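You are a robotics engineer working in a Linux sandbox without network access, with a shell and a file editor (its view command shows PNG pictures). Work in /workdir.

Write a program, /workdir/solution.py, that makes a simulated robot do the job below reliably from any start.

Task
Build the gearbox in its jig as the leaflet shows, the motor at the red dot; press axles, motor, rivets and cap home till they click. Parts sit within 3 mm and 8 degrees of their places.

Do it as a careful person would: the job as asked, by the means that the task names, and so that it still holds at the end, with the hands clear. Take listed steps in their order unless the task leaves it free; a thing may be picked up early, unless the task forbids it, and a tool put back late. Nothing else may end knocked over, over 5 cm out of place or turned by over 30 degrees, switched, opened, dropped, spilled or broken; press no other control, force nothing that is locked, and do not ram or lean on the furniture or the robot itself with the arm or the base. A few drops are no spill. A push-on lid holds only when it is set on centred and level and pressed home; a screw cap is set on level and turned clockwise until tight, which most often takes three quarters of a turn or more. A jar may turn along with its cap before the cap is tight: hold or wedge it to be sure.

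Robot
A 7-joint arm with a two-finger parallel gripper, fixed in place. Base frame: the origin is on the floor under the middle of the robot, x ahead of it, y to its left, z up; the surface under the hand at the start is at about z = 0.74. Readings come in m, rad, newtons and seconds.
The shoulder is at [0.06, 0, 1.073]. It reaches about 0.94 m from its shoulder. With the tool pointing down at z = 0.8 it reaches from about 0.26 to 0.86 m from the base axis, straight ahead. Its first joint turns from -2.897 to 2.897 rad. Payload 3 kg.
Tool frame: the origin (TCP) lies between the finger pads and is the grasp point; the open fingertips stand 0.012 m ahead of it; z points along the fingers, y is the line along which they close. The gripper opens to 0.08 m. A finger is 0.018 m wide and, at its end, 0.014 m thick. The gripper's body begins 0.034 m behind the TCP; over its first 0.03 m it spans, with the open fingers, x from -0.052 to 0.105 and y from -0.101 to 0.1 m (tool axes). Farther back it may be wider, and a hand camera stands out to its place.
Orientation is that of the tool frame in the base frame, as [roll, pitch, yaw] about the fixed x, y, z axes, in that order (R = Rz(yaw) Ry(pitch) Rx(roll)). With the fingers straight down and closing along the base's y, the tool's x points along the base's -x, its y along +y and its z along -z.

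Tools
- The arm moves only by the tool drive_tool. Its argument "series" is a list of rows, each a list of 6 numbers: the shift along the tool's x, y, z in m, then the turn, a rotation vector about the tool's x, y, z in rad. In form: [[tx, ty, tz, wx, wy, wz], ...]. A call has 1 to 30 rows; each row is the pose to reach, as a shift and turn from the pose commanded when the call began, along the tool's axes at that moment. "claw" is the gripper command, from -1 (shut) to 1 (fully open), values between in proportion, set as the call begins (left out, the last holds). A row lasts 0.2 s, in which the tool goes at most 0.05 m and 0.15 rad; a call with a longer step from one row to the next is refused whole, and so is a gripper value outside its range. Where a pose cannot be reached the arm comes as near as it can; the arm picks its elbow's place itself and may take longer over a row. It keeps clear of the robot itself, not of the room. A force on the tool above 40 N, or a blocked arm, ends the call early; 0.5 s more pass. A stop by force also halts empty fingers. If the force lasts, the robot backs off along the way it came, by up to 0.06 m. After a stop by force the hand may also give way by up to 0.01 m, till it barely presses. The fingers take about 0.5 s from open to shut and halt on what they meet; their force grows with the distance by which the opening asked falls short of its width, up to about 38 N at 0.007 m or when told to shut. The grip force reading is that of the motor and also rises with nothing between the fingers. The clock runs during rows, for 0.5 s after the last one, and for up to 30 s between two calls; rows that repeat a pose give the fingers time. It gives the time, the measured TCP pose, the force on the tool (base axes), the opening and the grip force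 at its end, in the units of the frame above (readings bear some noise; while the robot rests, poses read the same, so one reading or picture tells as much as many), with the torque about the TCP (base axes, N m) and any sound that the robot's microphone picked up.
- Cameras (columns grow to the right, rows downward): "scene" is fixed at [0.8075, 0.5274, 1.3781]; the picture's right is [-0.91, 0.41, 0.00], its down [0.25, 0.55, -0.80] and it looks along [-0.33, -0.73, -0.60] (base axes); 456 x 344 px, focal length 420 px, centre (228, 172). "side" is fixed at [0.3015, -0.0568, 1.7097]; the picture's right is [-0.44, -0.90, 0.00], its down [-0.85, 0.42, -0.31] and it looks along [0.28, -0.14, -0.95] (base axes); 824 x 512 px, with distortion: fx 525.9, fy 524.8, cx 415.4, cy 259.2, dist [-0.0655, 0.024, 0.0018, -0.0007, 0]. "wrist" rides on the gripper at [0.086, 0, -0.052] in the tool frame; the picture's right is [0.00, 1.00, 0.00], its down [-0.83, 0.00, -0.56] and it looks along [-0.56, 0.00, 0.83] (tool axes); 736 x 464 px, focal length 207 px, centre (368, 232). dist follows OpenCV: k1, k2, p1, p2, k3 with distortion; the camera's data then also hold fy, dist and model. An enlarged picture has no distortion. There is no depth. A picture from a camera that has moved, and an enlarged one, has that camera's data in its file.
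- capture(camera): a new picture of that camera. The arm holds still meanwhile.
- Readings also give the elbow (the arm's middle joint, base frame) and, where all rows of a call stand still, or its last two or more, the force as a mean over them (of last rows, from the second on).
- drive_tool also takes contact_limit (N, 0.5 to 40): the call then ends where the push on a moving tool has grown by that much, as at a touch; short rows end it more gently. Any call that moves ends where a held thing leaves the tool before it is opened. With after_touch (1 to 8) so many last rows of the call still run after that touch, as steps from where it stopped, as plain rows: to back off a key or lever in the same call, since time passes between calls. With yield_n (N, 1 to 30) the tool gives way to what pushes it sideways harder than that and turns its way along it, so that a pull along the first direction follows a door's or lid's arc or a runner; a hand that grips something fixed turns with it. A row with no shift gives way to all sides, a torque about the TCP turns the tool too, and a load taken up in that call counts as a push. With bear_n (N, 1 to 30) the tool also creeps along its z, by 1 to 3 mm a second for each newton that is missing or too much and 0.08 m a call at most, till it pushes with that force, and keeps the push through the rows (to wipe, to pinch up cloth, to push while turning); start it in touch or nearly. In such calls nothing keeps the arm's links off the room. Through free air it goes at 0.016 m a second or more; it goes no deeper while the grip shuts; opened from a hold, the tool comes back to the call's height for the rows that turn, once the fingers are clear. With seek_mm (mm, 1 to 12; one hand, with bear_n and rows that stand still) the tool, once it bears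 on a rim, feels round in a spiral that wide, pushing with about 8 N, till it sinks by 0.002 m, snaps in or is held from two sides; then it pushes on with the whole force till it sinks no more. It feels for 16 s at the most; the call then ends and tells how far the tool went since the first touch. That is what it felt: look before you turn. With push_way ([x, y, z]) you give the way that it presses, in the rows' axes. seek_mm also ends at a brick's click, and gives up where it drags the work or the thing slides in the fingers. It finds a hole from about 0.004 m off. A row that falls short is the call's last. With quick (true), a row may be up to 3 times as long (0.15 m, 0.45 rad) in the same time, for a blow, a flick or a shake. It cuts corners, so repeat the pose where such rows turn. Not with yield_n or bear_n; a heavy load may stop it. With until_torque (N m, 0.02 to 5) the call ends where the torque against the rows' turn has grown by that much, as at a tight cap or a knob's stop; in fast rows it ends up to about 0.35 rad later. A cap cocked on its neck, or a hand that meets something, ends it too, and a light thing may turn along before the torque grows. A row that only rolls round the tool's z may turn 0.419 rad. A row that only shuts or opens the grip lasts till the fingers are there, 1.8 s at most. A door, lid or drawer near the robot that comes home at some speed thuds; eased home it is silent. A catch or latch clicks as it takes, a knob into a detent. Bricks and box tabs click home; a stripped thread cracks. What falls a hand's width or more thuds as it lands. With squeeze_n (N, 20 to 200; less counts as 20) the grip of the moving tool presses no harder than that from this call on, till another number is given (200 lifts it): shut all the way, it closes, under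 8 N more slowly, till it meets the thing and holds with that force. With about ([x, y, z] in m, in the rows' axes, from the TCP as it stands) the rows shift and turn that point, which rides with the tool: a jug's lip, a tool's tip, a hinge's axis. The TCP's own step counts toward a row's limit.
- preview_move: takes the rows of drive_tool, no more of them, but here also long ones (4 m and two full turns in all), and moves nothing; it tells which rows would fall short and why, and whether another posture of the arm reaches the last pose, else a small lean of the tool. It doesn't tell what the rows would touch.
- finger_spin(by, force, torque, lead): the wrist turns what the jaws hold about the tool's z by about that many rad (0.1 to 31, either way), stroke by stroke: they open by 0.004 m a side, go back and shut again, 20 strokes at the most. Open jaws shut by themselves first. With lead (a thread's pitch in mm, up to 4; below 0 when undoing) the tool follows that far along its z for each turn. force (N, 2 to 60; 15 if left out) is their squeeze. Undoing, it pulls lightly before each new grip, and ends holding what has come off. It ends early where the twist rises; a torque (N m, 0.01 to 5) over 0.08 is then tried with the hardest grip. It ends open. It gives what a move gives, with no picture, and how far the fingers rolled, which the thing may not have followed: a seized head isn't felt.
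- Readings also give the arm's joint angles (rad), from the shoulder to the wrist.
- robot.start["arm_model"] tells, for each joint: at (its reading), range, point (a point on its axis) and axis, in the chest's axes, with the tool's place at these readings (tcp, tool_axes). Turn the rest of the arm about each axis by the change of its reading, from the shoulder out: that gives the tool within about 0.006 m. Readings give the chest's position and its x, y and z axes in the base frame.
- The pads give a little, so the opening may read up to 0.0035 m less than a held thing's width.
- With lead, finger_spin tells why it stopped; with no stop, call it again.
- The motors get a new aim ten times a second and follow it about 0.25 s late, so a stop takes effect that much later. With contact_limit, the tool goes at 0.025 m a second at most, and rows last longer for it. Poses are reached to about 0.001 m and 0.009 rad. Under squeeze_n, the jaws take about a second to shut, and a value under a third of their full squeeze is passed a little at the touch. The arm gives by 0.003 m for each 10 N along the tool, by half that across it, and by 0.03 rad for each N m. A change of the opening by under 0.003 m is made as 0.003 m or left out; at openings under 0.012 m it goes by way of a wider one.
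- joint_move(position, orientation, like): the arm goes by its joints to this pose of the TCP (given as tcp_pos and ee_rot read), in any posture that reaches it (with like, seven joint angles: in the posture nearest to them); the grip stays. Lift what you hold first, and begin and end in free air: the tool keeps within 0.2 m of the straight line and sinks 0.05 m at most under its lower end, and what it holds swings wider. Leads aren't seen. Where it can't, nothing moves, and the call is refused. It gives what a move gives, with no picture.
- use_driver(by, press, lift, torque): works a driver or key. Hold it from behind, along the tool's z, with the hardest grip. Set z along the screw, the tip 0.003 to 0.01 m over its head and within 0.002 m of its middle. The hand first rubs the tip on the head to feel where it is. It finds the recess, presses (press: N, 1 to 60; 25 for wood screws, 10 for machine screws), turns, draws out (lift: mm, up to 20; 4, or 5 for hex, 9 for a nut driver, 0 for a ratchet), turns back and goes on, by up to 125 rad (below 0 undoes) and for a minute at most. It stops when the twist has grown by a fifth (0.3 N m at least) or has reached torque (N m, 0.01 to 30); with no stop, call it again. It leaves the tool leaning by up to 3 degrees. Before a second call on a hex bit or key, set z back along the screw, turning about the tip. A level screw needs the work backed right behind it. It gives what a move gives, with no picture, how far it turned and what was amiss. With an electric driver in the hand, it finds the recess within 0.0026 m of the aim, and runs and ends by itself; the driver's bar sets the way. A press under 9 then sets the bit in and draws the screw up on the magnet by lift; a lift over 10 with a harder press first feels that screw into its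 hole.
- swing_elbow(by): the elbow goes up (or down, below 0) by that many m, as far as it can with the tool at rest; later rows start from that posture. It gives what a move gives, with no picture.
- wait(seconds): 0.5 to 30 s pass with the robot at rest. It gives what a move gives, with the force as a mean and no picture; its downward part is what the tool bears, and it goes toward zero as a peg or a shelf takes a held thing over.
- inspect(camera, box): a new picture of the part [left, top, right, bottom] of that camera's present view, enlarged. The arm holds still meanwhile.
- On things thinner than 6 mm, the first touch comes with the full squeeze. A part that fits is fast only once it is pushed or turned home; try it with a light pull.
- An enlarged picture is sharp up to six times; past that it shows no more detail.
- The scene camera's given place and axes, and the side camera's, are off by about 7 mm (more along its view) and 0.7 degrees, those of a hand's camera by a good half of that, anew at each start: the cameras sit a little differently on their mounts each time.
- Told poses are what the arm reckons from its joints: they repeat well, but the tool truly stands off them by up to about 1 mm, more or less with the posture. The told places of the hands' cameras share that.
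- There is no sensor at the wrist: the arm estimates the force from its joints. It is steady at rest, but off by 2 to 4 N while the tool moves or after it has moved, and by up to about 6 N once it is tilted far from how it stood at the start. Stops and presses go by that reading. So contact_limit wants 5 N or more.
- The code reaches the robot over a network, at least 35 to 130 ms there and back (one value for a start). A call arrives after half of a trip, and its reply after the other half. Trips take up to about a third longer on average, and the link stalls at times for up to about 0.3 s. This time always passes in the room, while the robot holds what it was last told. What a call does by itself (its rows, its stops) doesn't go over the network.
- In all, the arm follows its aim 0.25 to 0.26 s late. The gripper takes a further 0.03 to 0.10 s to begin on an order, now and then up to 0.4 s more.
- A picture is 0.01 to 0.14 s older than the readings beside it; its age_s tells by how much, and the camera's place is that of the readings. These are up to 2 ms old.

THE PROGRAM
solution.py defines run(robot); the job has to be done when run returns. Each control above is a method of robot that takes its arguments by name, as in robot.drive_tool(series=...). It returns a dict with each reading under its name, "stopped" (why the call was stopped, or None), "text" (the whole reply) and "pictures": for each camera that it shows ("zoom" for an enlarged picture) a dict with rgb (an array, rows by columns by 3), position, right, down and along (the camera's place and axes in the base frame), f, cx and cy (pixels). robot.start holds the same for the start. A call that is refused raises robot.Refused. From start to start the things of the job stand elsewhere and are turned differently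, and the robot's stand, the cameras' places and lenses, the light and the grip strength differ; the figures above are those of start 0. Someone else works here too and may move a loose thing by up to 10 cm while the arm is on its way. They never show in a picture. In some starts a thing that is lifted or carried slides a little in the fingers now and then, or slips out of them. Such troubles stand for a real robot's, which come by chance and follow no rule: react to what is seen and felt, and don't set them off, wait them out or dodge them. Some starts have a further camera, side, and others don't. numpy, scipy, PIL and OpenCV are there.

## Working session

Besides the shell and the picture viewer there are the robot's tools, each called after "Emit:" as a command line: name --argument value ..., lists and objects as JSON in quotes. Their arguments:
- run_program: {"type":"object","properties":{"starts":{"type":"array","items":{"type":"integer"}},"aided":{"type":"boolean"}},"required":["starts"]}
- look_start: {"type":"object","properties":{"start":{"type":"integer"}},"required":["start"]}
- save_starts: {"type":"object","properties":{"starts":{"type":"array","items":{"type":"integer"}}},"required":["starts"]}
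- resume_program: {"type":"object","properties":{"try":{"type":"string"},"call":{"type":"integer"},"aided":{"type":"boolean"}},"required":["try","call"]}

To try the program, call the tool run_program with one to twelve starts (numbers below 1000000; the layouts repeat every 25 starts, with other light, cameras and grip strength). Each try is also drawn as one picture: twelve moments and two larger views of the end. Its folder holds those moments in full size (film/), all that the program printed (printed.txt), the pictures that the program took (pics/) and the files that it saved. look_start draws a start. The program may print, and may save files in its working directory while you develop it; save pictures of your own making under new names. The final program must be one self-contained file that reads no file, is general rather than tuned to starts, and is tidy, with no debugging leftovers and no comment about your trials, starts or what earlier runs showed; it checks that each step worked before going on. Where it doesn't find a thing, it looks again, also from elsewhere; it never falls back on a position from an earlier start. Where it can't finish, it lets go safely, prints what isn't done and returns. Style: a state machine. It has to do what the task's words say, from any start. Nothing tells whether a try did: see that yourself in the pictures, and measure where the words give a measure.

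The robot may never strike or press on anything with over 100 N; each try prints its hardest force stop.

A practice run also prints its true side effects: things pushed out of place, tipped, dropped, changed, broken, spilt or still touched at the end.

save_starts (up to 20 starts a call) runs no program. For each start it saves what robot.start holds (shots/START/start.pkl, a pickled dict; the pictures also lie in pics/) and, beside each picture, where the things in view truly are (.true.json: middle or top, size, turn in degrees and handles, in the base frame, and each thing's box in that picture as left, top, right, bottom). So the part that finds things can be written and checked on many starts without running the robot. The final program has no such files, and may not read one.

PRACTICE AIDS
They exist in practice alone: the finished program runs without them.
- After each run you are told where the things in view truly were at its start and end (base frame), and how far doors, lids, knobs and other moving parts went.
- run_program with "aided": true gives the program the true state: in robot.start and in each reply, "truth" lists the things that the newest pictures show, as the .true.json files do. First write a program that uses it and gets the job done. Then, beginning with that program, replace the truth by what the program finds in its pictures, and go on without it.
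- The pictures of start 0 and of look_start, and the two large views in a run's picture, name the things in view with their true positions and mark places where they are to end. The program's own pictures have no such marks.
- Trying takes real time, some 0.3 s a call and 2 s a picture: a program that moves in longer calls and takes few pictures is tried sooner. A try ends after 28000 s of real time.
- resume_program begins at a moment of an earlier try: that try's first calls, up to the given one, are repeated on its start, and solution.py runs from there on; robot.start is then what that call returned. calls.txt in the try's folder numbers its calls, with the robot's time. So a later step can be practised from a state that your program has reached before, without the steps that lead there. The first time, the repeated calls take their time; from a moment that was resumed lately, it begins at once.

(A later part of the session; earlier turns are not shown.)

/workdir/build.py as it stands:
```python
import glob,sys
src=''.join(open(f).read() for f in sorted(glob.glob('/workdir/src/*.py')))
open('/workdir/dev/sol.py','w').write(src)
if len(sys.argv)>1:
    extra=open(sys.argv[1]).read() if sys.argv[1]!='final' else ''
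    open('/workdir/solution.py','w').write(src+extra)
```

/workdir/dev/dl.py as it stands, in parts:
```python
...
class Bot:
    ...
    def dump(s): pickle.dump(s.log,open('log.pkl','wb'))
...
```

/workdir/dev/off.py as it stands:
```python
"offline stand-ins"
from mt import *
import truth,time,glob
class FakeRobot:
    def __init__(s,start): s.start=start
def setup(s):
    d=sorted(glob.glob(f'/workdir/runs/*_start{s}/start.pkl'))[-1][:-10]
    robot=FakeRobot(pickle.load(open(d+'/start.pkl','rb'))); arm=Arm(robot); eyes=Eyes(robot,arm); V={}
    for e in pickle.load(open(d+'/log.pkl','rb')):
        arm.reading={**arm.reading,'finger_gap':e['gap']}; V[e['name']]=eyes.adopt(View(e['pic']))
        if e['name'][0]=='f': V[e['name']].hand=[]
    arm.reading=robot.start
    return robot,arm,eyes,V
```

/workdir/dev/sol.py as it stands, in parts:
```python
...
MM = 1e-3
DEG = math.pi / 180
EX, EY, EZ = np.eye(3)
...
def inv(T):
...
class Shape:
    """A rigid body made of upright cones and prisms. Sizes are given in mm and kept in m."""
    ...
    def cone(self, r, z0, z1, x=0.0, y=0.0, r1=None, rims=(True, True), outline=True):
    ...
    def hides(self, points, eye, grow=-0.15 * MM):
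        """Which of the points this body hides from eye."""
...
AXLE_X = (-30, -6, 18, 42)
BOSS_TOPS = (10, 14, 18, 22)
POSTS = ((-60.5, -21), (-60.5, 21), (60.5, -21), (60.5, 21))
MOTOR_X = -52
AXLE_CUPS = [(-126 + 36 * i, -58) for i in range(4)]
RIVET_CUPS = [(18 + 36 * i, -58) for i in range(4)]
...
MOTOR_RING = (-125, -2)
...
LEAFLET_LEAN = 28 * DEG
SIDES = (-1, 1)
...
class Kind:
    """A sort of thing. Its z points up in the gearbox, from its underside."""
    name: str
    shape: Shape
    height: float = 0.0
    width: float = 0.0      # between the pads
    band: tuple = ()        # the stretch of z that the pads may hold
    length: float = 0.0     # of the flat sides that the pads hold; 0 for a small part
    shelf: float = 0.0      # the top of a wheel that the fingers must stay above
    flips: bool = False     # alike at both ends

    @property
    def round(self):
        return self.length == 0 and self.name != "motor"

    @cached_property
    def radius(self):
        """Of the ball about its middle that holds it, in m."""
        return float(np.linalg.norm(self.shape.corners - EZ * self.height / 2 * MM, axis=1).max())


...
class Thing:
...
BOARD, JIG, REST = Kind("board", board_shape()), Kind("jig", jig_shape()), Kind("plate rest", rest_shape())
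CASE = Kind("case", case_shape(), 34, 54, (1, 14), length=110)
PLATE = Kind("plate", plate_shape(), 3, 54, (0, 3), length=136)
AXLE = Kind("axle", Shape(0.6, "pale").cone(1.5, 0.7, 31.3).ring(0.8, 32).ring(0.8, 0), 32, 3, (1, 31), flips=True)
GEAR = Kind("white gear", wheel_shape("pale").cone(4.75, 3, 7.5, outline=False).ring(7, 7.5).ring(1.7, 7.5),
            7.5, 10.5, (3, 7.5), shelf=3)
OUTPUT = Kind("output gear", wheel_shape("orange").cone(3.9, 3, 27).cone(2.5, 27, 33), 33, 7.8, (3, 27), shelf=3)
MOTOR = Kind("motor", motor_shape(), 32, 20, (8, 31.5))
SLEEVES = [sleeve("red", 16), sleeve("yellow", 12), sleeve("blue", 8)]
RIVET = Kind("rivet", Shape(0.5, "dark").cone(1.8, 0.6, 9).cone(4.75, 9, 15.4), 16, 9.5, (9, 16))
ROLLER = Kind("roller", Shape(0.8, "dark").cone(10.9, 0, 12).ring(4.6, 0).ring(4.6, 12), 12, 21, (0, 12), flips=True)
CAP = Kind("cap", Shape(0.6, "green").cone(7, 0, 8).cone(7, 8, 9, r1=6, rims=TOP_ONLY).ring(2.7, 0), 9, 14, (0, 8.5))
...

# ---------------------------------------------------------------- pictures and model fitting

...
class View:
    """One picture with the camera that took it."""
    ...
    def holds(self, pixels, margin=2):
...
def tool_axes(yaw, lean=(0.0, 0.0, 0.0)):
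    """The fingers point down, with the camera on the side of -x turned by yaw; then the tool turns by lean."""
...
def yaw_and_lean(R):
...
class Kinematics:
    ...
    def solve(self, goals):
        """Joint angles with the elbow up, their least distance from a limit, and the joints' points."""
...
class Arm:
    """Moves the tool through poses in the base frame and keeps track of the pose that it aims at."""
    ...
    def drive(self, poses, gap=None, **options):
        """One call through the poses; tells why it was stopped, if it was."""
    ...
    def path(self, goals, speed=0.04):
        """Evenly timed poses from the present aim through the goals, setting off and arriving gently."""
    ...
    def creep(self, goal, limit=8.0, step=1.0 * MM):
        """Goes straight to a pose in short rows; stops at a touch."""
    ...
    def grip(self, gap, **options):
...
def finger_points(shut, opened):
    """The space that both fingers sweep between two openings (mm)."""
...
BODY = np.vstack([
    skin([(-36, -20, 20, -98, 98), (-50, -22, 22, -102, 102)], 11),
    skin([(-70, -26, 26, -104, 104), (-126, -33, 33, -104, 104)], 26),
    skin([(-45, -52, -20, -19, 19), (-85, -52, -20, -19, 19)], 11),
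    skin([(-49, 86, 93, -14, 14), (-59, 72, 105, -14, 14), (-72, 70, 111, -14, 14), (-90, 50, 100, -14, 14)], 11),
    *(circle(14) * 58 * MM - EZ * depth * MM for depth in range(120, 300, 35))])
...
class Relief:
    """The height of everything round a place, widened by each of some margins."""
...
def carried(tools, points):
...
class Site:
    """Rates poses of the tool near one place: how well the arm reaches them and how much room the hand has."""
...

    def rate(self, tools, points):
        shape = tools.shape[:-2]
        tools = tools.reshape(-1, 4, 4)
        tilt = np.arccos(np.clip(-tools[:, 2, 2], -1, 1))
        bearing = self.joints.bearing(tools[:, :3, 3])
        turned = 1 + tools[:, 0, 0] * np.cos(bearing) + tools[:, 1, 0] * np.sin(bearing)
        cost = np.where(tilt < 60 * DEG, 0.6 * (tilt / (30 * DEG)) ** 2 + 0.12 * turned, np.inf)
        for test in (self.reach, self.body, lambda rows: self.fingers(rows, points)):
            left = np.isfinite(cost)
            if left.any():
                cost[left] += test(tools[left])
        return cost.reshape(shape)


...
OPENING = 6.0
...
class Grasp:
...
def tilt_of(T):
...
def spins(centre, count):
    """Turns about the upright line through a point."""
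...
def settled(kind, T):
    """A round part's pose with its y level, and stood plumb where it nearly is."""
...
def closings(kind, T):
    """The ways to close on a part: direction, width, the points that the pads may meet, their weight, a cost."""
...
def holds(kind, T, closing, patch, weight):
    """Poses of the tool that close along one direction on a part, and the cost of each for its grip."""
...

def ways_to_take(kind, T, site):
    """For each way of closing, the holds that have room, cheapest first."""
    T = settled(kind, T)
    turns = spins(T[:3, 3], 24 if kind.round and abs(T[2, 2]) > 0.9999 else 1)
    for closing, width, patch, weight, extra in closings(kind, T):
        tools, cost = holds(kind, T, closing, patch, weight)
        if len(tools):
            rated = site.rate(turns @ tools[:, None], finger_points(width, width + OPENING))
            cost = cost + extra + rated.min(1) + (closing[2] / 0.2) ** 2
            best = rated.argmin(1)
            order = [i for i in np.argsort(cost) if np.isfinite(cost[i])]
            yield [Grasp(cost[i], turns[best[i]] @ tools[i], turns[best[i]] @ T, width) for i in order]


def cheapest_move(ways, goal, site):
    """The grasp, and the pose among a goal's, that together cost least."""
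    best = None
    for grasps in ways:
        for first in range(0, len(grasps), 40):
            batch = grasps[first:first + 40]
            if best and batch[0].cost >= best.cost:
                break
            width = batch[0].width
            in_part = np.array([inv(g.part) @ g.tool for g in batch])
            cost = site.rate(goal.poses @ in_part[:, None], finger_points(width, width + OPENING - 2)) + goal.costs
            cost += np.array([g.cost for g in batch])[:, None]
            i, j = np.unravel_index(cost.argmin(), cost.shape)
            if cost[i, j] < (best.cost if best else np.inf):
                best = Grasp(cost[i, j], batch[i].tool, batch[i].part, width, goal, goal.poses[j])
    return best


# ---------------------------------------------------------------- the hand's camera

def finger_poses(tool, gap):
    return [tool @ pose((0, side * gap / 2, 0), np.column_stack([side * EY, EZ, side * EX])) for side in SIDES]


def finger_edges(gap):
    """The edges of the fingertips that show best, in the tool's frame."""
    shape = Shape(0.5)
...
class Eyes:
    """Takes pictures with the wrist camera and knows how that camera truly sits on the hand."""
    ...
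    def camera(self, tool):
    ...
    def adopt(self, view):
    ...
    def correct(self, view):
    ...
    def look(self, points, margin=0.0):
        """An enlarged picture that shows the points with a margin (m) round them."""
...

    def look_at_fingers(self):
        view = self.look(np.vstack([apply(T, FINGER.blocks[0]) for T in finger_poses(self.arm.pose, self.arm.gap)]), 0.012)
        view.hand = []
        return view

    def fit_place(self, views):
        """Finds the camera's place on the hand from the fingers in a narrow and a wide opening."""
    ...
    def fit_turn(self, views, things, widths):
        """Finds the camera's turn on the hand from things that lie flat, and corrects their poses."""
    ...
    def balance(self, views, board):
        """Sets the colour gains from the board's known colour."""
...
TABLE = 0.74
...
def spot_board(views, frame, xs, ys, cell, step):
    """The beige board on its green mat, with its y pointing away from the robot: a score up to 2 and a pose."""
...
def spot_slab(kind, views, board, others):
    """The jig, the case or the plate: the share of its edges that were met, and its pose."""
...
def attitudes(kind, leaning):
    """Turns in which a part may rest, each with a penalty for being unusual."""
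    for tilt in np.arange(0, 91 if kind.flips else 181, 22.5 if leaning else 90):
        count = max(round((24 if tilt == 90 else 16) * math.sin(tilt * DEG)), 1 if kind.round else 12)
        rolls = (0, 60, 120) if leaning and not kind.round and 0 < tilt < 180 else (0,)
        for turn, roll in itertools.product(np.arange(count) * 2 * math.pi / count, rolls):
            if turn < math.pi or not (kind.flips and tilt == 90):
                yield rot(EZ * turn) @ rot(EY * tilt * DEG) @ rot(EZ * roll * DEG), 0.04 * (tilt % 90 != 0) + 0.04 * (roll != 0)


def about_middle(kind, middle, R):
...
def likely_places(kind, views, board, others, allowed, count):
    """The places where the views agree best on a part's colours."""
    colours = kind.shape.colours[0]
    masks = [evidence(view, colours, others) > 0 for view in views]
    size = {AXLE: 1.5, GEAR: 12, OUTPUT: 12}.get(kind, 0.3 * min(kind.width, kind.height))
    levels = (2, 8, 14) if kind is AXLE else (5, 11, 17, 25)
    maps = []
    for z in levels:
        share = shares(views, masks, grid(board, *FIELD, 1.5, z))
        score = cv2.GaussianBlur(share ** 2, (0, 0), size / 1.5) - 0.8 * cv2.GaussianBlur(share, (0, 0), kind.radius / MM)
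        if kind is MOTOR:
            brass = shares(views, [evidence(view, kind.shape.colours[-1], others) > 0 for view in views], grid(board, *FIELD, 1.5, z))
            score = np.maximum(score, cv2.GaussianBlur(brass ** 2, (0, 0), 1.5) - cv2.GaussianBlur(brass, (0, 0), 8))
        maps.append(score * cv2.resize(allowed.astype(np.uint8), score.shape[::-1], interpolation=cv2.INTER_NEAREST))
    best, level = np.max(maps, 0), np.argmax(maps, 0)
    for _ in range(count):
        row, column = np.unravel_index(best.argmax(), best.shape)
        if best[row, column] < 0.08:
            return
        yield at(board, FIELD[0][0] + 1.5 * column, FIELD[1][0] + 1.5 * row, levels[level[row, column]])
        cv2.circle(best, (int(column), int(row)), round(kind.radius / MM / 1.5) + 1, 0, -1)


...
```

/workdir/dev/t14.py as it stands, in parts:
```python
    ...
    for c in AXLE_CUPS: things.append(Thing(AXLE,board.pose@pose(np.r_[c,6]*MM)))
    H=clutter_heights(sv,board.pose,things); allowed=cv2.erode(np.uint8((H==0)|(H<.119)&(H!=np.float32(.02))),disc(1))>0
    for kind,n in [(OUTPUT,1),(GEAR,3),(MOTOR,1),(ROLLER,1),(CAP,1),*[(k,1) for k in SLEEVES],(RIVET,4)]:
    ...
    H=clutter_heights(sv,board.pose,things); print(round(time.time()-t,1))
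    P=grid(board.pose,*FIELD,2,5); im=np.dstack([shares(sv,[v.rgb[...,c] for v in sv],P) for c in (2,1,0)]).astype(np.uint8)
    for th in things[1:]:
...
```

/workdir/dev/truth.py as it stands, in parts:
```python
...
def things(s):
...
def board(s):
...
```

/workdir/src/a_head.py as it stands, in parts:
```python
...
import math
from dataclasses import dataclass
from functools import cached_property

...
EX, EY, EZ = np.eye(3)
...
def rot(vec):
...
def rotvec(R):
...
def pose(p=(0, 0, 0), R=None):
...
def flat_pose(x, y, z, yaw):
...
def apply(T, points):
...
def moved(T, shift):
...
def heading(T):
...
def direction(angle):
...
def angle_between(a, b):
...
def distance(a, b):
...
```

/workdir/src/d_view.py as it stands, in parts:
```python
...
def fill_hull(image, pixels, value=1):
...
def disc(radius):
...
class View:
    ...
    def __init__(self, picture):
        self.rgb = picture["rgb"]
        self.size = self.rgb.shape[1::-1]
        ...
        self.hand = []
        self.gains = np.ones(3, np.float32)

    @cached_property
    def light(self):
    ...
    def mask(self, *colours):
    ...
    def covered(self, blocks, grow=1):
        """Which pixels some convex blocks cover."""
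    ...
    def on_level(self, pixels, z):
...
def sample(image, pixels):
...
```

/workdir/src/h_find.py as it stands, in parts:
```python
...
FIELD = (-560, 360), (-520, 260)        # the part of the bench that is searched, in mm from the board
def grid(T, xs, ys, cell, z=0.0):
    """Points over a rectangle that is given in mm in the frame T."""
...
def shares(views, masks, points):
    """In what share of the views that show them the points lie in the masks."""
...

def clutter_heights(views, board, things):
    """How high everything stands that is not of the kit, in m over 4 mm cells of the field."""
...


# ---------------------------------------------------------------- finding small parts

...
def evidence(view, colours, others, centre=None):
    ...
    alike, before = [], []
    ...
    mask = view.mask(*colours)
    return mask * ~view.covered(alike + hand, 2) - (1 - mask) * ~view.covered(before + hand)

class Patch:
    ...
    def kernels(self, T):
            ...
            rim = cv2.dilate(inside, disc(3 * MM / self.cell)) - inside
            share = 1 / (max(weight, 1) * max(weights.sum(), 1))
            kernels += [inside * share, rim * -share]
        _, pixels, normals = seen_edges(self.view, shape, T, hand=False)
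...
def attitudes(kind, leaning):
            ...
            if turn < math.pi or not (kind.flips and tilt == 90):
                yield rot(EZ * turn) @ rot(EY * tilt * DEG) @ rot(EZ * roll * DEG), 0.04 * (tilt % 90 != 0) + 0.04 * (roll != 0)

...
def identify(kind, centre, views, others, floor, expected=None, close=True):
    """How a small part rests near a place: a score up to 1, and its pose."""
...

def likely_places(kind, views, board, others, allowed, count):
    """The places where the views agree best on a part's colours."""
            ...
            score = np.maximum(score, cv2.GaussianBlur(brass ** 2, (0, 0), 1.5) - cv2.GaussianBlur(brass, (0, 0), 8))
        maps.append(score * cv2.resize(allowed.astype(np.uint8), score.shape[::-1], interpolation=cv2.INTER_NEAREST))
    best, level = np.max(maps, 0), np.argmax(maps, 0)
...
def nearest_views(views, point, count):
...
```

View /workdir/m.png

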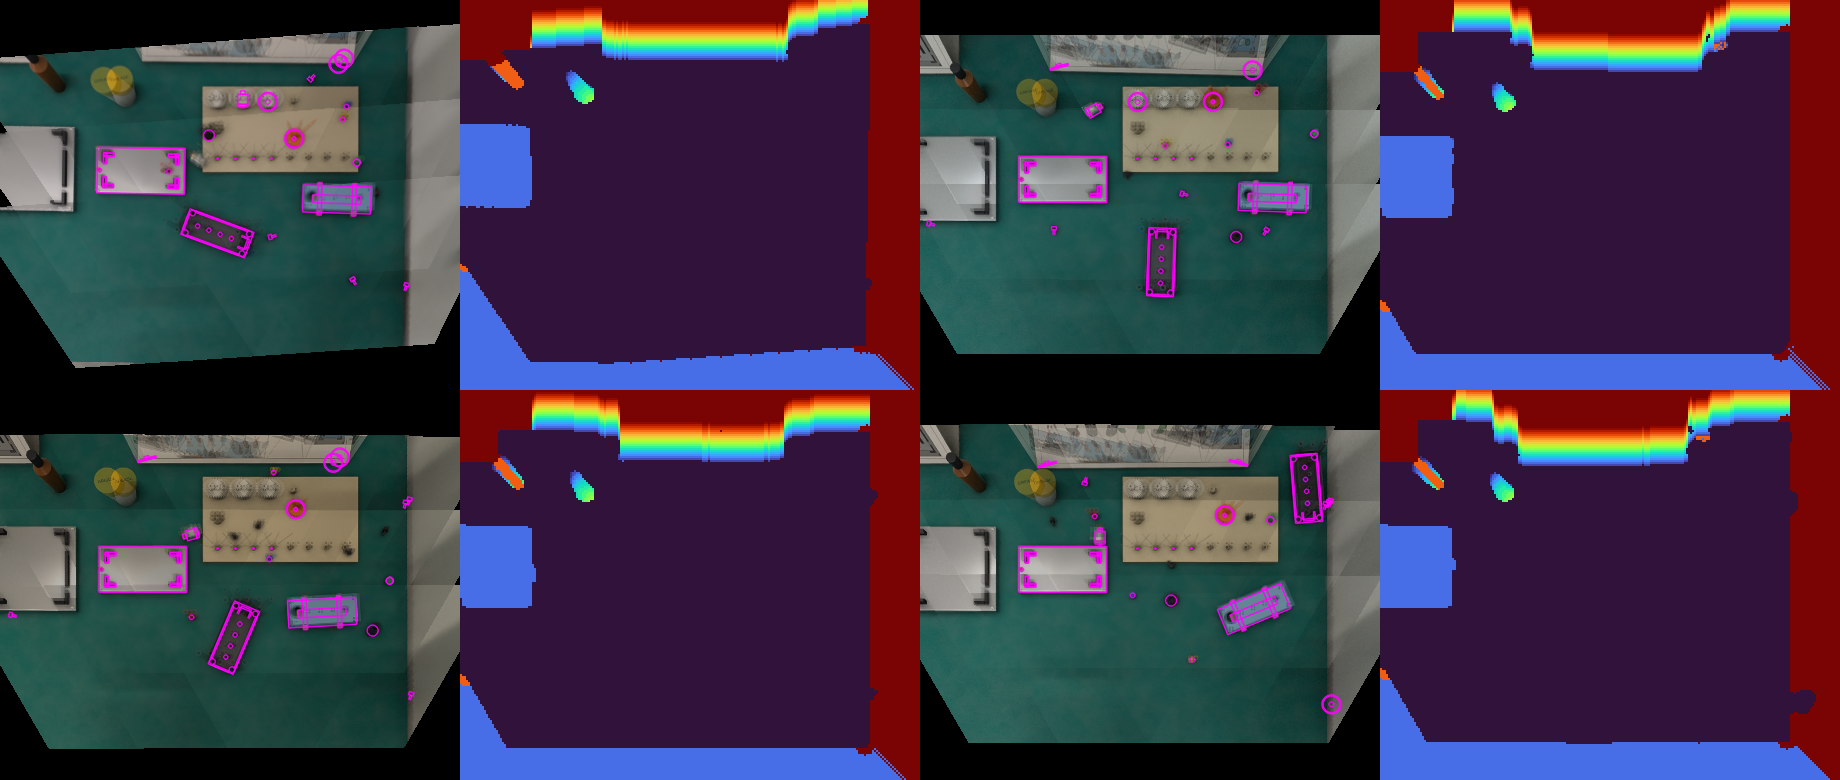

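```bash
cd /workdir && cat > dev/ed.py <<'EOF'
def sub(f,a,b,n=1):
    f='/workdir/src/'+f if '/' not in f else f
    s=open(f).read(); assert s.count(a)>=1,(f,a); open(f,'w').write(s.replace(a,b) if n==0 else s.replace(a,b,n))
def cut(f,a,b,new):
    "replaces from the start of a up to the start of b (None: the end)"
    f='/workdir/src/'+f if '/' not in f else f
    s=open(f).read(); i=s.index(a); j=len(s) if b is None else s.index(b,i+1); open(f,'w').write(s[:i]+new+s[j:])
EOF
cd dev && python - <<'EOF'
from ed import *
f='h_find.py'
cut(f,'def clutter_heights','# ---------------------------------------------------------------- finding small','''class Clutter:
    """How high everything stands that is not of the kit: the wall, the leaflet, jars and other jigs."""
    CELL = 4

    def __init__(self, views, board, things):
        self.board = board
        points = grid(board, *FIELD, self.CELL)
        y = apply(inv(board), points)[..., 1] / MM
        blocks = [block for thing in things for block in thing.blocks]
        mats = [cv2.medianBlur(view.mask("mat"), 3) for view in views]
        ground = [mat + view.covered(blocks, 4) > 0 for mat, view in zip(mats, views)]
        blocked = cv2.morphologyEx(np.uint8(shares(views, ground, points) < 0.15), cv2.MORPH_OPEN, disc(2))
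        heights = blocked * 120.0
        for z in range(114, 0, -6):
            heights[(blocked > 0) & (shares(views, ground, points + EZ * z * MM) > 0.15)] = z
        self.broad = cv2.dilate(cv2.morphologyEx(blocked, cv2.MORPH_OPEN, disc(11)), disc(4)) * blocked
        leaning = np.cumsum(self.broad * (y > -100), axis=0) * self.CELL / math.tan(LEAFLET_LEAN)
        heights = np.where(self.broad, np.where(y > 85, np.minimum(leaning + 4, 400), 20), heights)
        outline = np.zeros_like(blocked)
        fill_hull(outline, np.argwhere(cv2.erode(np.uint8(shares(views, mats, points) > 0.6), disc(2)))[:, ::-1])
        nearest = ndimage.distance_transform_edt(1 - outline, return_distances=False, return_indices=True)
        rows, columns = np.indices(outline.shape) - nearest
        heights[(blocked > 0) & (columns > 0.5 * np.abs(rows))] = 400
        self.heights = (heights * MM).astype(np.float32)

    def cells(self, points):
        return (apply(inv(self.board), points)[..., :2] / MM - (FIELD[0][0], FIELD[1][0])) / self.CELL

    def at(self, points):
        cells = self.cells(points).astype(np.float32)
        return cv2.remap(self.heights, cells[..., 0], cells[..., 1], cv2.INTER_NEAREST, borderMode=cv2.BORDER_REPLICATE)

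    def mark(self, view):
        """Tells a view which of its pixels show broad things, where no part is to be looked for."""
        pixels = np.dstack(np.meshgrid(*[np.arange(1.5, size, 4) for size in view.size]))
        broad = sample(cv2.dilate(self.broad, disc(1)), self.cells(view.on_level(pixels, self.board[2, 3])))
        view.aside = cv2.resize(broad, view.size, interpolation=cv2.INTER_NEAREST) > 0
        return view


''')
sub(f,'''    return mask * ~view.covered(alike + hand, 2) - (1 - mask)''','''    return mask * ~(view.covered(alike + hand, 2) | view.aside) - (1 - mask)''')
sub('d_view.py','''        self.gains = np.ones(3, np.float32)
''','''        self.gains = np.ones(3, np.float32)
        self.aside = False
''')
sub(f,'''            share = 1 / (max(weight, 1) * max(weights.sum(), 1))
            kernels += [inside * share, rim * -share]''','''            share = weight / max(weights.sum(), 1)
            kernels += [inside * share / max(inside.sum(), 1), rim * -0.8 * share / max(rim.sum(), 1)]''')
sub(f,'0.04 * (tilt % 90 != 0) + 0.04 * (roll != 0)','0.04 * ((tilt % 90 != 0) + (roll != 0) + (tilt > 100))')
sub(f,'def likely_places(kind, views, board, others, allowed, count):','def likely_places(kind, views, board, others, count):')
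sub(f,'maps.append(score * cv2.resize(allowed.astype(np.uint8), score.shape[::-1], interpolation=cv2.INTER_NEAREST))','maps.append(score)')
open('/workdir/src/'+f,'a').write('''

def find_parts(kind, count, views, board, others):
    """Up to so many parts of a small kind, each with its score, from views of the whole field."""
    found = []
    for place in likely_places(kind, views, board, others, count + 5):
        near = nearest_views(views, place, 3)
        if near:
            score, T = identify(kind, place, near, others, board[2, 3], close=False)
            found.append((score * (1 if len(near) > 1 else 0.7), Thing(kind, T)))
    chosen = []
    for score, part in sorted(found, key=lambda entry: -entry[0]):
        if score > 0.15 and all(distance(part.middle, other.middle) > 1.1 * kind.radius for _, other in chosen):
            chosen.append((score, part))
    return chosen
''')
cut('/workdir/dev/t14.py','    H=clutter_heights(sv,board.pose,things); allowed','    P=grid(board','''    C=Clutter(sv,board.pose,things); [C.mark(v) for v in sv]
    for kind,n in [(OUTPUT,1),(GEAR,3),(MOTOR,1),(ROLLER,1),(CAP,1),*[(k,1) for k in SLEEVES],(RIVET,4)]:
        F=find_parts(kind,n,sv,board.pose,things); out=[]
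        for sc,th in F[:n]:
            things.append(th)
            tt=min(truth.things(s),key=lambda t:distance(t['centre'],th.middle)); out.append(f"{distance(tt['centre'],th.middle)*1000:.1f} t{tilt_of(th.pose)/DEG:.0f}/{tt['tilt']}")
        print('  ',kind.name,np.round([f[0] for f in F],2),out)
    H=Clutter(sv,board.pose,things).heights; print(round(time.time()-t,1))
''')
EOF
python ../build.py && python t14.py 100 101 102 110
```

```text
100 [0.79 1.41 1.66 0.73 0.63 0.7  0.6  0.74 0.65] 4.4
   output gear [0.96] ['2.9 t0/0']
   white gear [0.94 0.93 0.92 0.19] ['4.0 t180/0', '4.1 t180/0', '4.1 t180/0']
   motor [0.31 0.29 0.25] ['3.1 t90/73']
   roller [0.79] ['1.2 t0/0']
   cap [0.97] ['1.8 t0/0']
   red sleeve [1.01] ['1.2 t0/0']
   yellow sleeve [0.71 0.42 0.41 0.38 0.34 0.33] ['2.3 t0/0']
   blue sleeve [0.98 0.16] ['1.7 t0/0']
   rivet [0.58 0.51 0.47 0.38 0.23 0.19] ['0.5 t90/90', '1.0 t90/90', '0.5 t90/90', '0.5 t90/90']
13.0
101 [0.88 1.64 1.75 0.79 0.72 0.77 0.69 0.81 0.73] 4.4
   output gear [0.89] ['2.5 t0/0']
   white gear [0.78 0.76 0.71 0.46 0.3 ] ['3.8 t180/0', '5.0 t180/0', '3.8 t180/0']
   motor [0.66 0.33 0.27] ['1.5 t90/90']
   roller [0.95 0.21] ['0.9 t0/0']
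   cap [1.02 0.32] ['2.0 t0/0']
   red sleeve [1.03 0.45 0.43] ['1.2 t0/0']
   yellow sleeve [0.56 0.42 0.38 0.33 0.32] ['0.3 t0/0']
   blue sleeve [1.] ['91.8 t0/0']
   rivet [0.61 0.57 0.53 0.52 0.34 0.32 0.32 0.23 0.21] ['0.9 t90/90', '1.4 t90/90', '0.4 t90/90', '4.0 t0/51']
13.5
102 [0.83 1.72 1.79 0.83 0.75 0.8  0.72 0.83 0.76] 4.5
   output gear [0.88] ['1.5 t0/0']
   white gear [0.74 0.71 0.69 0.19] ['4.1 t180/0', '4.1 t180/0', '4.1 t180/0']
   motor [0.58 0.24 0.17] ['0.8 t90/90']
   roller [0.89] ['0.9 t0/0']
   cap [1.04 0.25] ['0.9 t0/0']
   red sleeve [1.] ['0.9 t0/0']
   yellow sleeve [0.77 0.43 0.42 0.4  0.37 0.36] ['1.3 t0/0']
   blue sleeve [0.93] ['0.4 t0/0']
   rivet [0.54 0.48 0.45 0.38 0.36 0.35 0.34] ['1.2 t90/90', '0.3 t90/90', '0.9 t90/90', '149.0 t90/90']
13.1
110 [0.87 1.27 1.73 0.81 0.74 0.74 0.66 0.86 0.75] 3.9
   output gear [0.87] ['2.6 t0/0']
   white gear [0.78 0.78 0.77 0.46 0.29] ['4.3 t180/0', '1.3 t0/0', '2.7 t180/0']
   motor [0.63 0.32 0.19 0.18] ['1.9 t90/90']
   roller [0.88] ['1.2 t0/0']
   cap [1.02] ['1.0 t0/0']
   red sleeve [0.98] ['1.3 t0/0']
   yellow sleeve [0.72 0.42 0.41 0.39 0.37] ['1.9 t0/0']
   blue sleeve [0.98] ['1.9 t0/0']
   rivet [0.55 0.55 0.47 0.43 0.33 0.31 0.22] ['1.0 t90/90', '2.0 t90/103', '2.0 t90/90', '1.8 t90/90']
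12.5
```

View /workdir/m.png

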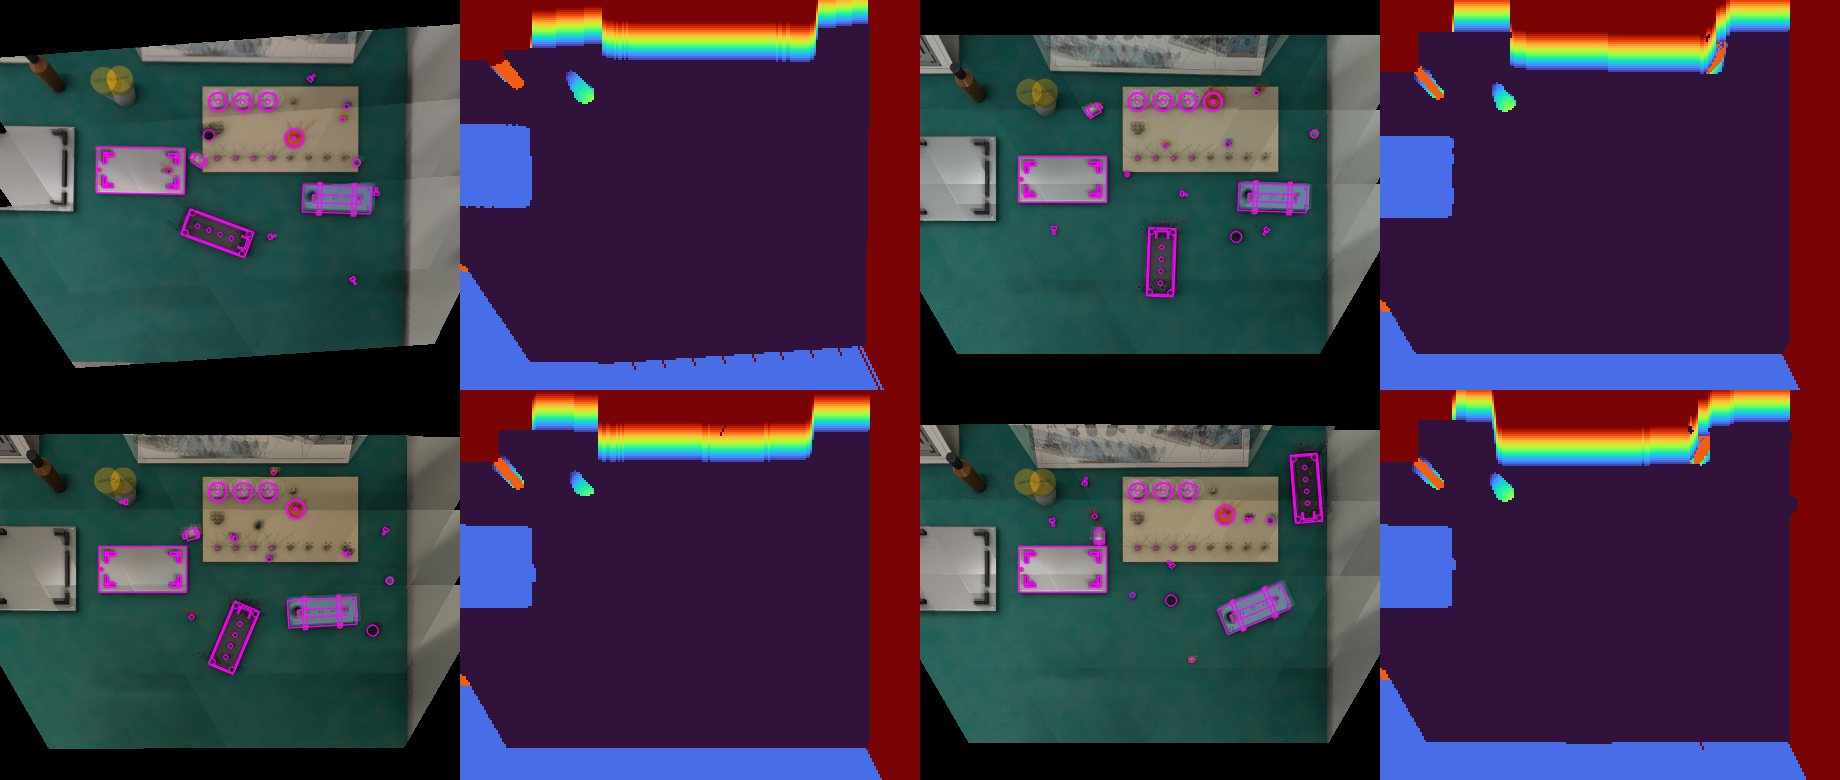

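```bash
cd /workdir && df -h . | tail -1; du -sh runs; ls runs/014_start100 runs/014_start100/pics | head -30; cat runs/014_start100/calls.txt | head -8 | cut -c1-220; cat runs/014_start100/pics/$(ls runs/014_start100/pics | grep json | tail -1) | head -c 600; free -g | head -2
```

```text
/dev/vda        252G  1.8G   80G   3% /
263M	runs
runs/014_start100:
calls.txt
film
film.png
log.pkl
pics
printed.txt
solution.py
start.pkl

runs/014_start100/pics:
000_scene.json
000_scene.png
000_side.json
000_side.png
000_wrist.json
000_wrist.png
002_zoom.json
002_zoom.png
005_zoom.json
005_zoom.png
007_zoom.json
007_zoom.png
009_zoom.json
009_zoom.png
012_zoom.json
012_zoom.png
014_zoom.json
014_zoom.png
016_zoom.json
1 3.3 s drive_tool
2 3.4 s inspect
3 5.6 s drive_tool
4 5.7 s inspect
5 7.9 s drive_tool
6 8.0 s inspect
7 10.4 s drive_tool
8 10.5 s inspect
{"position": [0.6232, -0.0664, 0.8602], "right": [0.9655, 0.2607, 0.0], "down": [0.1516, -0.5617, 0.8133], "along": [0.2121, -0.7851, -0.5819], "f": 280.5, "cx": 367.0, "cy": 314.3, "age_s": 0.031}               total        used        free      shared  buff/cache   available
Mem:               3           0           3           0           0           3
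```

```bash
cd /workdir/dev && python - <<'EOF'
from ed import *
f='h_find.py'
sub(f,'''    def __init__(self, views, board, things):
        self.board = board
''','''    def __init__(self, views, board, things, least):
        """What is narrower than least (mm) and not known is left out: it may be a part."""
        self.board = board
''')
sub(f,'cv2.MORPH_OPEN, disc(2))\n        heights = blocked','cv2.MORPH_OPEN, disc(least / self.CELL / 2))\n        heights = blocked')
sub(f,'''        self.broad = cv2.dilate(cv2.morphologyEx(blocked, cv2.MORPH_OPEN, disc(11)), disc(4)) * blocked
        leaning = np.cumsum(self.broad * (y > -100), axis=0) * self.CELL / math.tan(LEAFLET_LEAN)
        heights = np.where(self.broad,''','''        broad = cv2.dilate(cv2.morphologyEx(blocked, cv2.MORPH_OPEN, disc(11)), disc(6)) * blocked
        leaning = np.cumsum(broad * (y > -100), axis=0) * self.CELL / math.tan(LEAFLET_LEAN)
        heights = np.where(broad,''')
sub(f,'cv2.MORPH_OPEN, disc(least / self.CELL / 2))','cv2.MORPH_OPEN, disc(2))\n        blocked *= cv2.dilate(cv2.morphologyEx(blocked, cv2.MORPH_OPEN, disc(least / self.CELL / 2)), disc(6))')
cut(f,'    def mark(self, view):','\n\n# ---------------------------------------------------------------- finding small','''    def mark(self, view):
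        """Tells a view which of its pixels show clutter, where no part is to be looked for."""
        pixels = np.dstack(np.meshgrid(*[np.arange(1.5, size, 4) for size in view.size]))
        hit = sum(self.at(view.on_level(pixels, self.board[2, 3] + z)) > z for z in np.arange(0, 50, 8) * MM)
        view.aside = cv2.resize(cv2.dilate(np.uint8(hit), disc(2)), view.size, interpolation=cv2.INTER_NEAREST) > 0
        return view
''')
sub(f,'def likely_places(kind, views, board, others, count):','def likely_places(kind, views, board, others, levels, count):')
sub(f,"    levels = (2, 8, 14) if kind is AXLE else (5, 11, 17, 25)\n","")
cut(f,'def find_parts',None,'''def find_parts(kind, count, views, board, others, levels, doubted):
    """Up to so many parts of a small kind, from views of the whole field; doubted places count for less."""
    found = []
    for place in likely_places(kind, views, board, others, levels, 2 * count + 5):
        near = nearest_views(views, place, 3)
        if near:
            score, T = identify(kind, place, near, others, board[2, 3], close=False)
            part = Thing(kind, T)
            doubts = (len(near) < 2) + sum(distance(part.middle, other) < kind.radius + 4 * MM for other in doubted)
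            if score > 0.15:
                found.append((score * 0.55 ** doubts, part))
    chosen = []
    for _, part in sorted(found, key=lambda entry: -entry[0]):
        if all(distance(part.middle, other.middle) > 1.1 * kind.radius for other in chosen):
            chosen.append(part)
    return chosen[:count]
''')
sub(f,'''    for tilt in np.arange(0, 91 if kind.flips else 181, 22.5 if leaning else 90):''','''    for tilt in np.arange(0, 91 if kind.flips or kind.shelf and not leaning else 181, 22.5 if leaning else 90):''')

f='f_plan.py'
sub(f,'''    def rate(self, tools, points):
        shape''','''    def aloft(self, tools, points):
        return np.where(self.far.room(carried(tools, points))[1] > 10 * MM, 0.0, np.inf)

    def rate(self, tools, points, aloft=False):
        shape''')
sub(f,'lambda rows: self.fingers(rows, points))','lambda rows: (self.aloft if aloft else self.fingers)(rows, points))')
sub(f,'''    width: float
    goal''','''    width: float
    rough: bool = False         # good only to move the part to a free spot
    goal''')
cut(f,'def ways_to_take',None,'''def ways_to_take(kind, T, site):
    """For each way of closing, the holds that have room, cheapest first."""
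    T = settled(kind, T)
    turns = spins(T[:3, 3], 24 if kind.round and abs(T[2, 2]) > 0.9999 else 1)
    for closing, width, patch, weight, extra in closings(kind, T):
        tools, cost = holds(kind, T, closing, patch, weight)
        if len(tools):
            rated = site.rate(turns @ tools[:, None], finger_points(width, width + OPENING))
            cost = cost + extra + rated.min(1) + (closing[2] / 0.2) ** 2
            best = rated.argmin(1)
            order = [i for i in np.argsort(cost) if np.isfinite(cost[i])]
            yield [Grasp(cost[i], turns[best[i]] @ tools[i], turns[best[i]] @ T, width) for i in order]


def rough_ways(kind, T, site):
    """Holds that leave the part's pose in the hand in doubt: the case by a post, a small part askew."""
    if kind is CASE:
        for place in POSTS:
            for grasps in ways_to_take(POST, T @ pose(np.r_[place, 0] * MM), site):
                yield [Grasp(g.cost, g.tool, T, g.width, True) for g in grasps]
    elif not kind.length and tilt_of(T) > 5 * DEG:
        corners = apply(T, kind.shape.corners)
        for angle in np.arange(0, 360, 20) * DEG:
            closing = direction(angle)
            across = corners @ closing
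            centre = at(T, z=kind.height / 2)
            centre += closing * ((across.max() + across.min()) / 2 - centre @ closing)
            patch = apply(inv(T), centre + np.array(list(itertools.product((-1, 1), repeat=3))) * MM)
            tools, cost = holds(kind, T, closing, patch, 1 / 8)
            width = np.ptp(across) / MM
            if len(tools):
                cost = cost + site.rate(tools, finger_points(width, width + OPENING))
                yield [Grasp(cost[i], tools[i], T, width, True) for i in np.argsort(cost) if np.isfinite(cost[i])]


def cheapest_move(ways, goal, site, best=None):
    """The grasp, and the pose among a goal's, that together cost least, or else the best so far."""
    for grasps in ways:
        for first in range(0, len(grasps), 40):
            batch = grasps[first:first + 40]
            if best and batch[0].cost + goal.costs.min() >= best.cost:
                break
            width = batch[0].width
            in_part = np.array([inv(g.part) @ g.tool for g in batch])
            cost = site.rate(goal.poses @ in_part[:, None], finger_points(width, width + OPENING - 2)) + goal.costs
            cost += np.array([g.cost for g in batch])[:, None]
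            i, j = np.unravel_index(cost.argmin(), cost.shape)
            if cost[i, j] < (best.cost if best else np.inf):
                best = replace(batch[i], cost=cost[i, j], goal=goal, spot=goal.poses[j])
    return best
''')
sub('a_head.py','from dataclasses import dataclass\n','from collections import Counter\nfrom dataclasses import dataclass, replace\nfrom enum import Enum, auto\n')
sub('c_models.py','PLATE = Kind(','POST = Kind("post", Shape().cone(5.5, 25, 34), 34, 11, (25, 34), shelf=25)\nPLATE = Kind(')
sub('g_eyes.py','''    def look_at_fingers(self):''','''    def look_down(self):
        """The part of the picture that is free of the hand."""
        width, height = self.lens.size
        box = np.array([0.206 * width, 0.037 * height, 0.794 * width, 0.625 * height])
        return self.adopt(View(self.robot.inspect(camera="wrist", box=box.tolist())["pictures"]["zoom"]))

    def look_at_fingers(self):''')
EOF
cat > ../src/i_bench.py <<'EOF'


# ---------------------------------------------------------------- the leaflet's steps and the bench

@dataclass(eq=False)
class Step:
    kind: Kind
    seat: tuple             # in mm in the case; for the case, in the jig
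    entry: float            # the part is guided over so many mm above its seat
    lifts: tuple = (0,)     # the heights above its seat at which it may be let go
    clicks: bool = False


AXLE_TOP = 36.5
STEPS = [
    Step(CASE, (0, 0, 8), 6),
    *(Step(AXLE, (x, 0, 4.5), top - 4.5, clicks=True) for x, top in zip(AXLE_X, BOSS_TOPS)),
    *(Step(kind, (x, 0, top), AXLE_TOP - top, (0, 3, 6)) for kind, x, top in zip([GEAR] * 3 + [OUTPUT], AXLE_X, BOSS_TOPS)),
    Step(MOTOR, (MOTOR_X, 0, 8), 10, (0, 2, 4, 6), clicks=True),
    *(Step(kind, (x, 0, top + 7.5), AXLE_TOP - top - 7.5, (0, 3)) for kind, x, top in zip(SLEEVES, AXLE_X, BOSS_TOPS)),
    Step(PLATE, (0, 0, 34), 21),
    *(Step(RIVET, (x, y, 28), 9, (0, 2, 4), clicks=True) for x, y in POSTS),
    Step(ROLLER, (AXLE_X[3], 0, 37), 18, (0, 3, 6)),
    Step(CAP, (AXLE_X[3], 0, 49), 6, (0, 2), clicks=True)]

# What holds a part upright on the board: the places, the height of the part's underside, the guided depth.
HOLDERS = {AXLE: (AXLE_CUPS, 6, 11), RIVET: (RIVET_CUPS, 9, 9), MOTOR: ([MOTOR_RING], 10, 7)}
HALF_TURN = pose(R=rot(EZ * math.pi))


@dataclass(eq=False)
class Goal:
    """A place to bring a part to, with all the poses in which it may be let go there."""
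    name: str
    seat: np.ndarray
    entry: float
    poses: np.ndarray
    costs: np.ndarray


def alike_poses(kind, T, count=24):
    """The poses that a part cannot be told apart in."""
    turns = list(spins(np.zeros(3), count if kind.round else 2 if kind is MOTOR else 1))
    flips = [np.eye(4), pose(EZ * kind.height * MM, rot(EX * math.pi))][:1 + kind.flips]
    return [T @ turn @ flip for flip in flips for turn in turns]


def guided_goal(name, kind, seat, entry, lifts, cost):
    rows = [(moved(T, EZ * lift * MM), cost + 0.2 * lift) for lift in lifts for T in alike_poses(kind, seat)]
    return Goal(name, seat, entry * MM, *map(np.array, zip(*rows)))


class Bench:
    """What is known of where everything is."""

    def __init__(self, joints, board, jig):
        self.joints, self.board, self.jig = joints, board, jig
        self.fixtures = [board, jig]
        self.loose = []
        self.built = []
        self.clutter = None

    @property
    def floor(self):
        return self.board.pose[2, 3]

    def things(self, but=None):
        return [thing for thing in self.fixtures + self.built + self.loose if thing is not but]

    def seat(self, step):
        return (self.jig if step.kind is CASE else self.built[0]).pose @ pose(np.array(step.seat) * MM)

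    def shift_case(self, T):
        change = T @ inv(self.built[0].pose)
        for part in self.built:
            part.pose = change @ part.pose

    def on_jig(self):
        return [part for part in self.loose if not part.kind.length and
                (np.abs(apply(inv(self.jig.pose), part.middle)[:2]) < np.array([76, 42]) * MM + part.kind.radius / 2).all()]

    def relief(self, things, centre, half, cell, margins):
        origin = centre[:2] - half * MM
        points = grid(flat_pose(*origin, 0, 0), (0, 2 * half), (0, 2 * half), cell)
        heights = np.zeros(points.shape[:2], np.float32)
        for block in sorted((block for thing in things for block in thing.blocks), key=lambda b: b[:, 2].max()):
            fill_hull(heights, (block[:, :2] - origin) / (cell * MM), float(block[:, 2].max()))
        return Relief(np.maximum(heights, self.clutter.at(points) + np.float32(self.floor)), origin, cell * MM, margins)

    def overview(self, but=None):
        return self.relief(self.things(but), at(self.board.pose, -100, -130), 640, 4, (6, 14))

    def site(self, centre, part, lying_there=True):
        near = self.relief(self.things(part), centre, 50 + part.kind.radius / MM, 0.5, (0.6, 1.5, 3))
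        return Site(self.joints, near, self.overview(None if lying_there else part))

    def free_spot(self, part=None):
        """An open place on the mat that the arm reaches with ease, away from where a part lies now."""
        relief = self.overview()
        heights = relief.maps[0]
        room = cv2.distanceTransform(np.uint8(heights < self.floor + MM), cv2.DIST_L2, 5) * relief.cell
        points = np.dstack([*np.meshgrid(*[o + np.arange(len(heights)) * relief.cell for o in relief.origin]), 0 * heights + self.floor])
        reach = np.linalg.norm((points - self.joints.shoulder)[..., :2], axis=2)
        wanted = 0.085 + (part.kind.radius if part else 0) / 2
        score = np.minimum(room, wanted) - np.maximum(np.abs(reach - 0.52) - 0.06, 0)
        score -= 0.03 * np.linalg.norm(points - self.jig.pose[:3, 3], axis=2)
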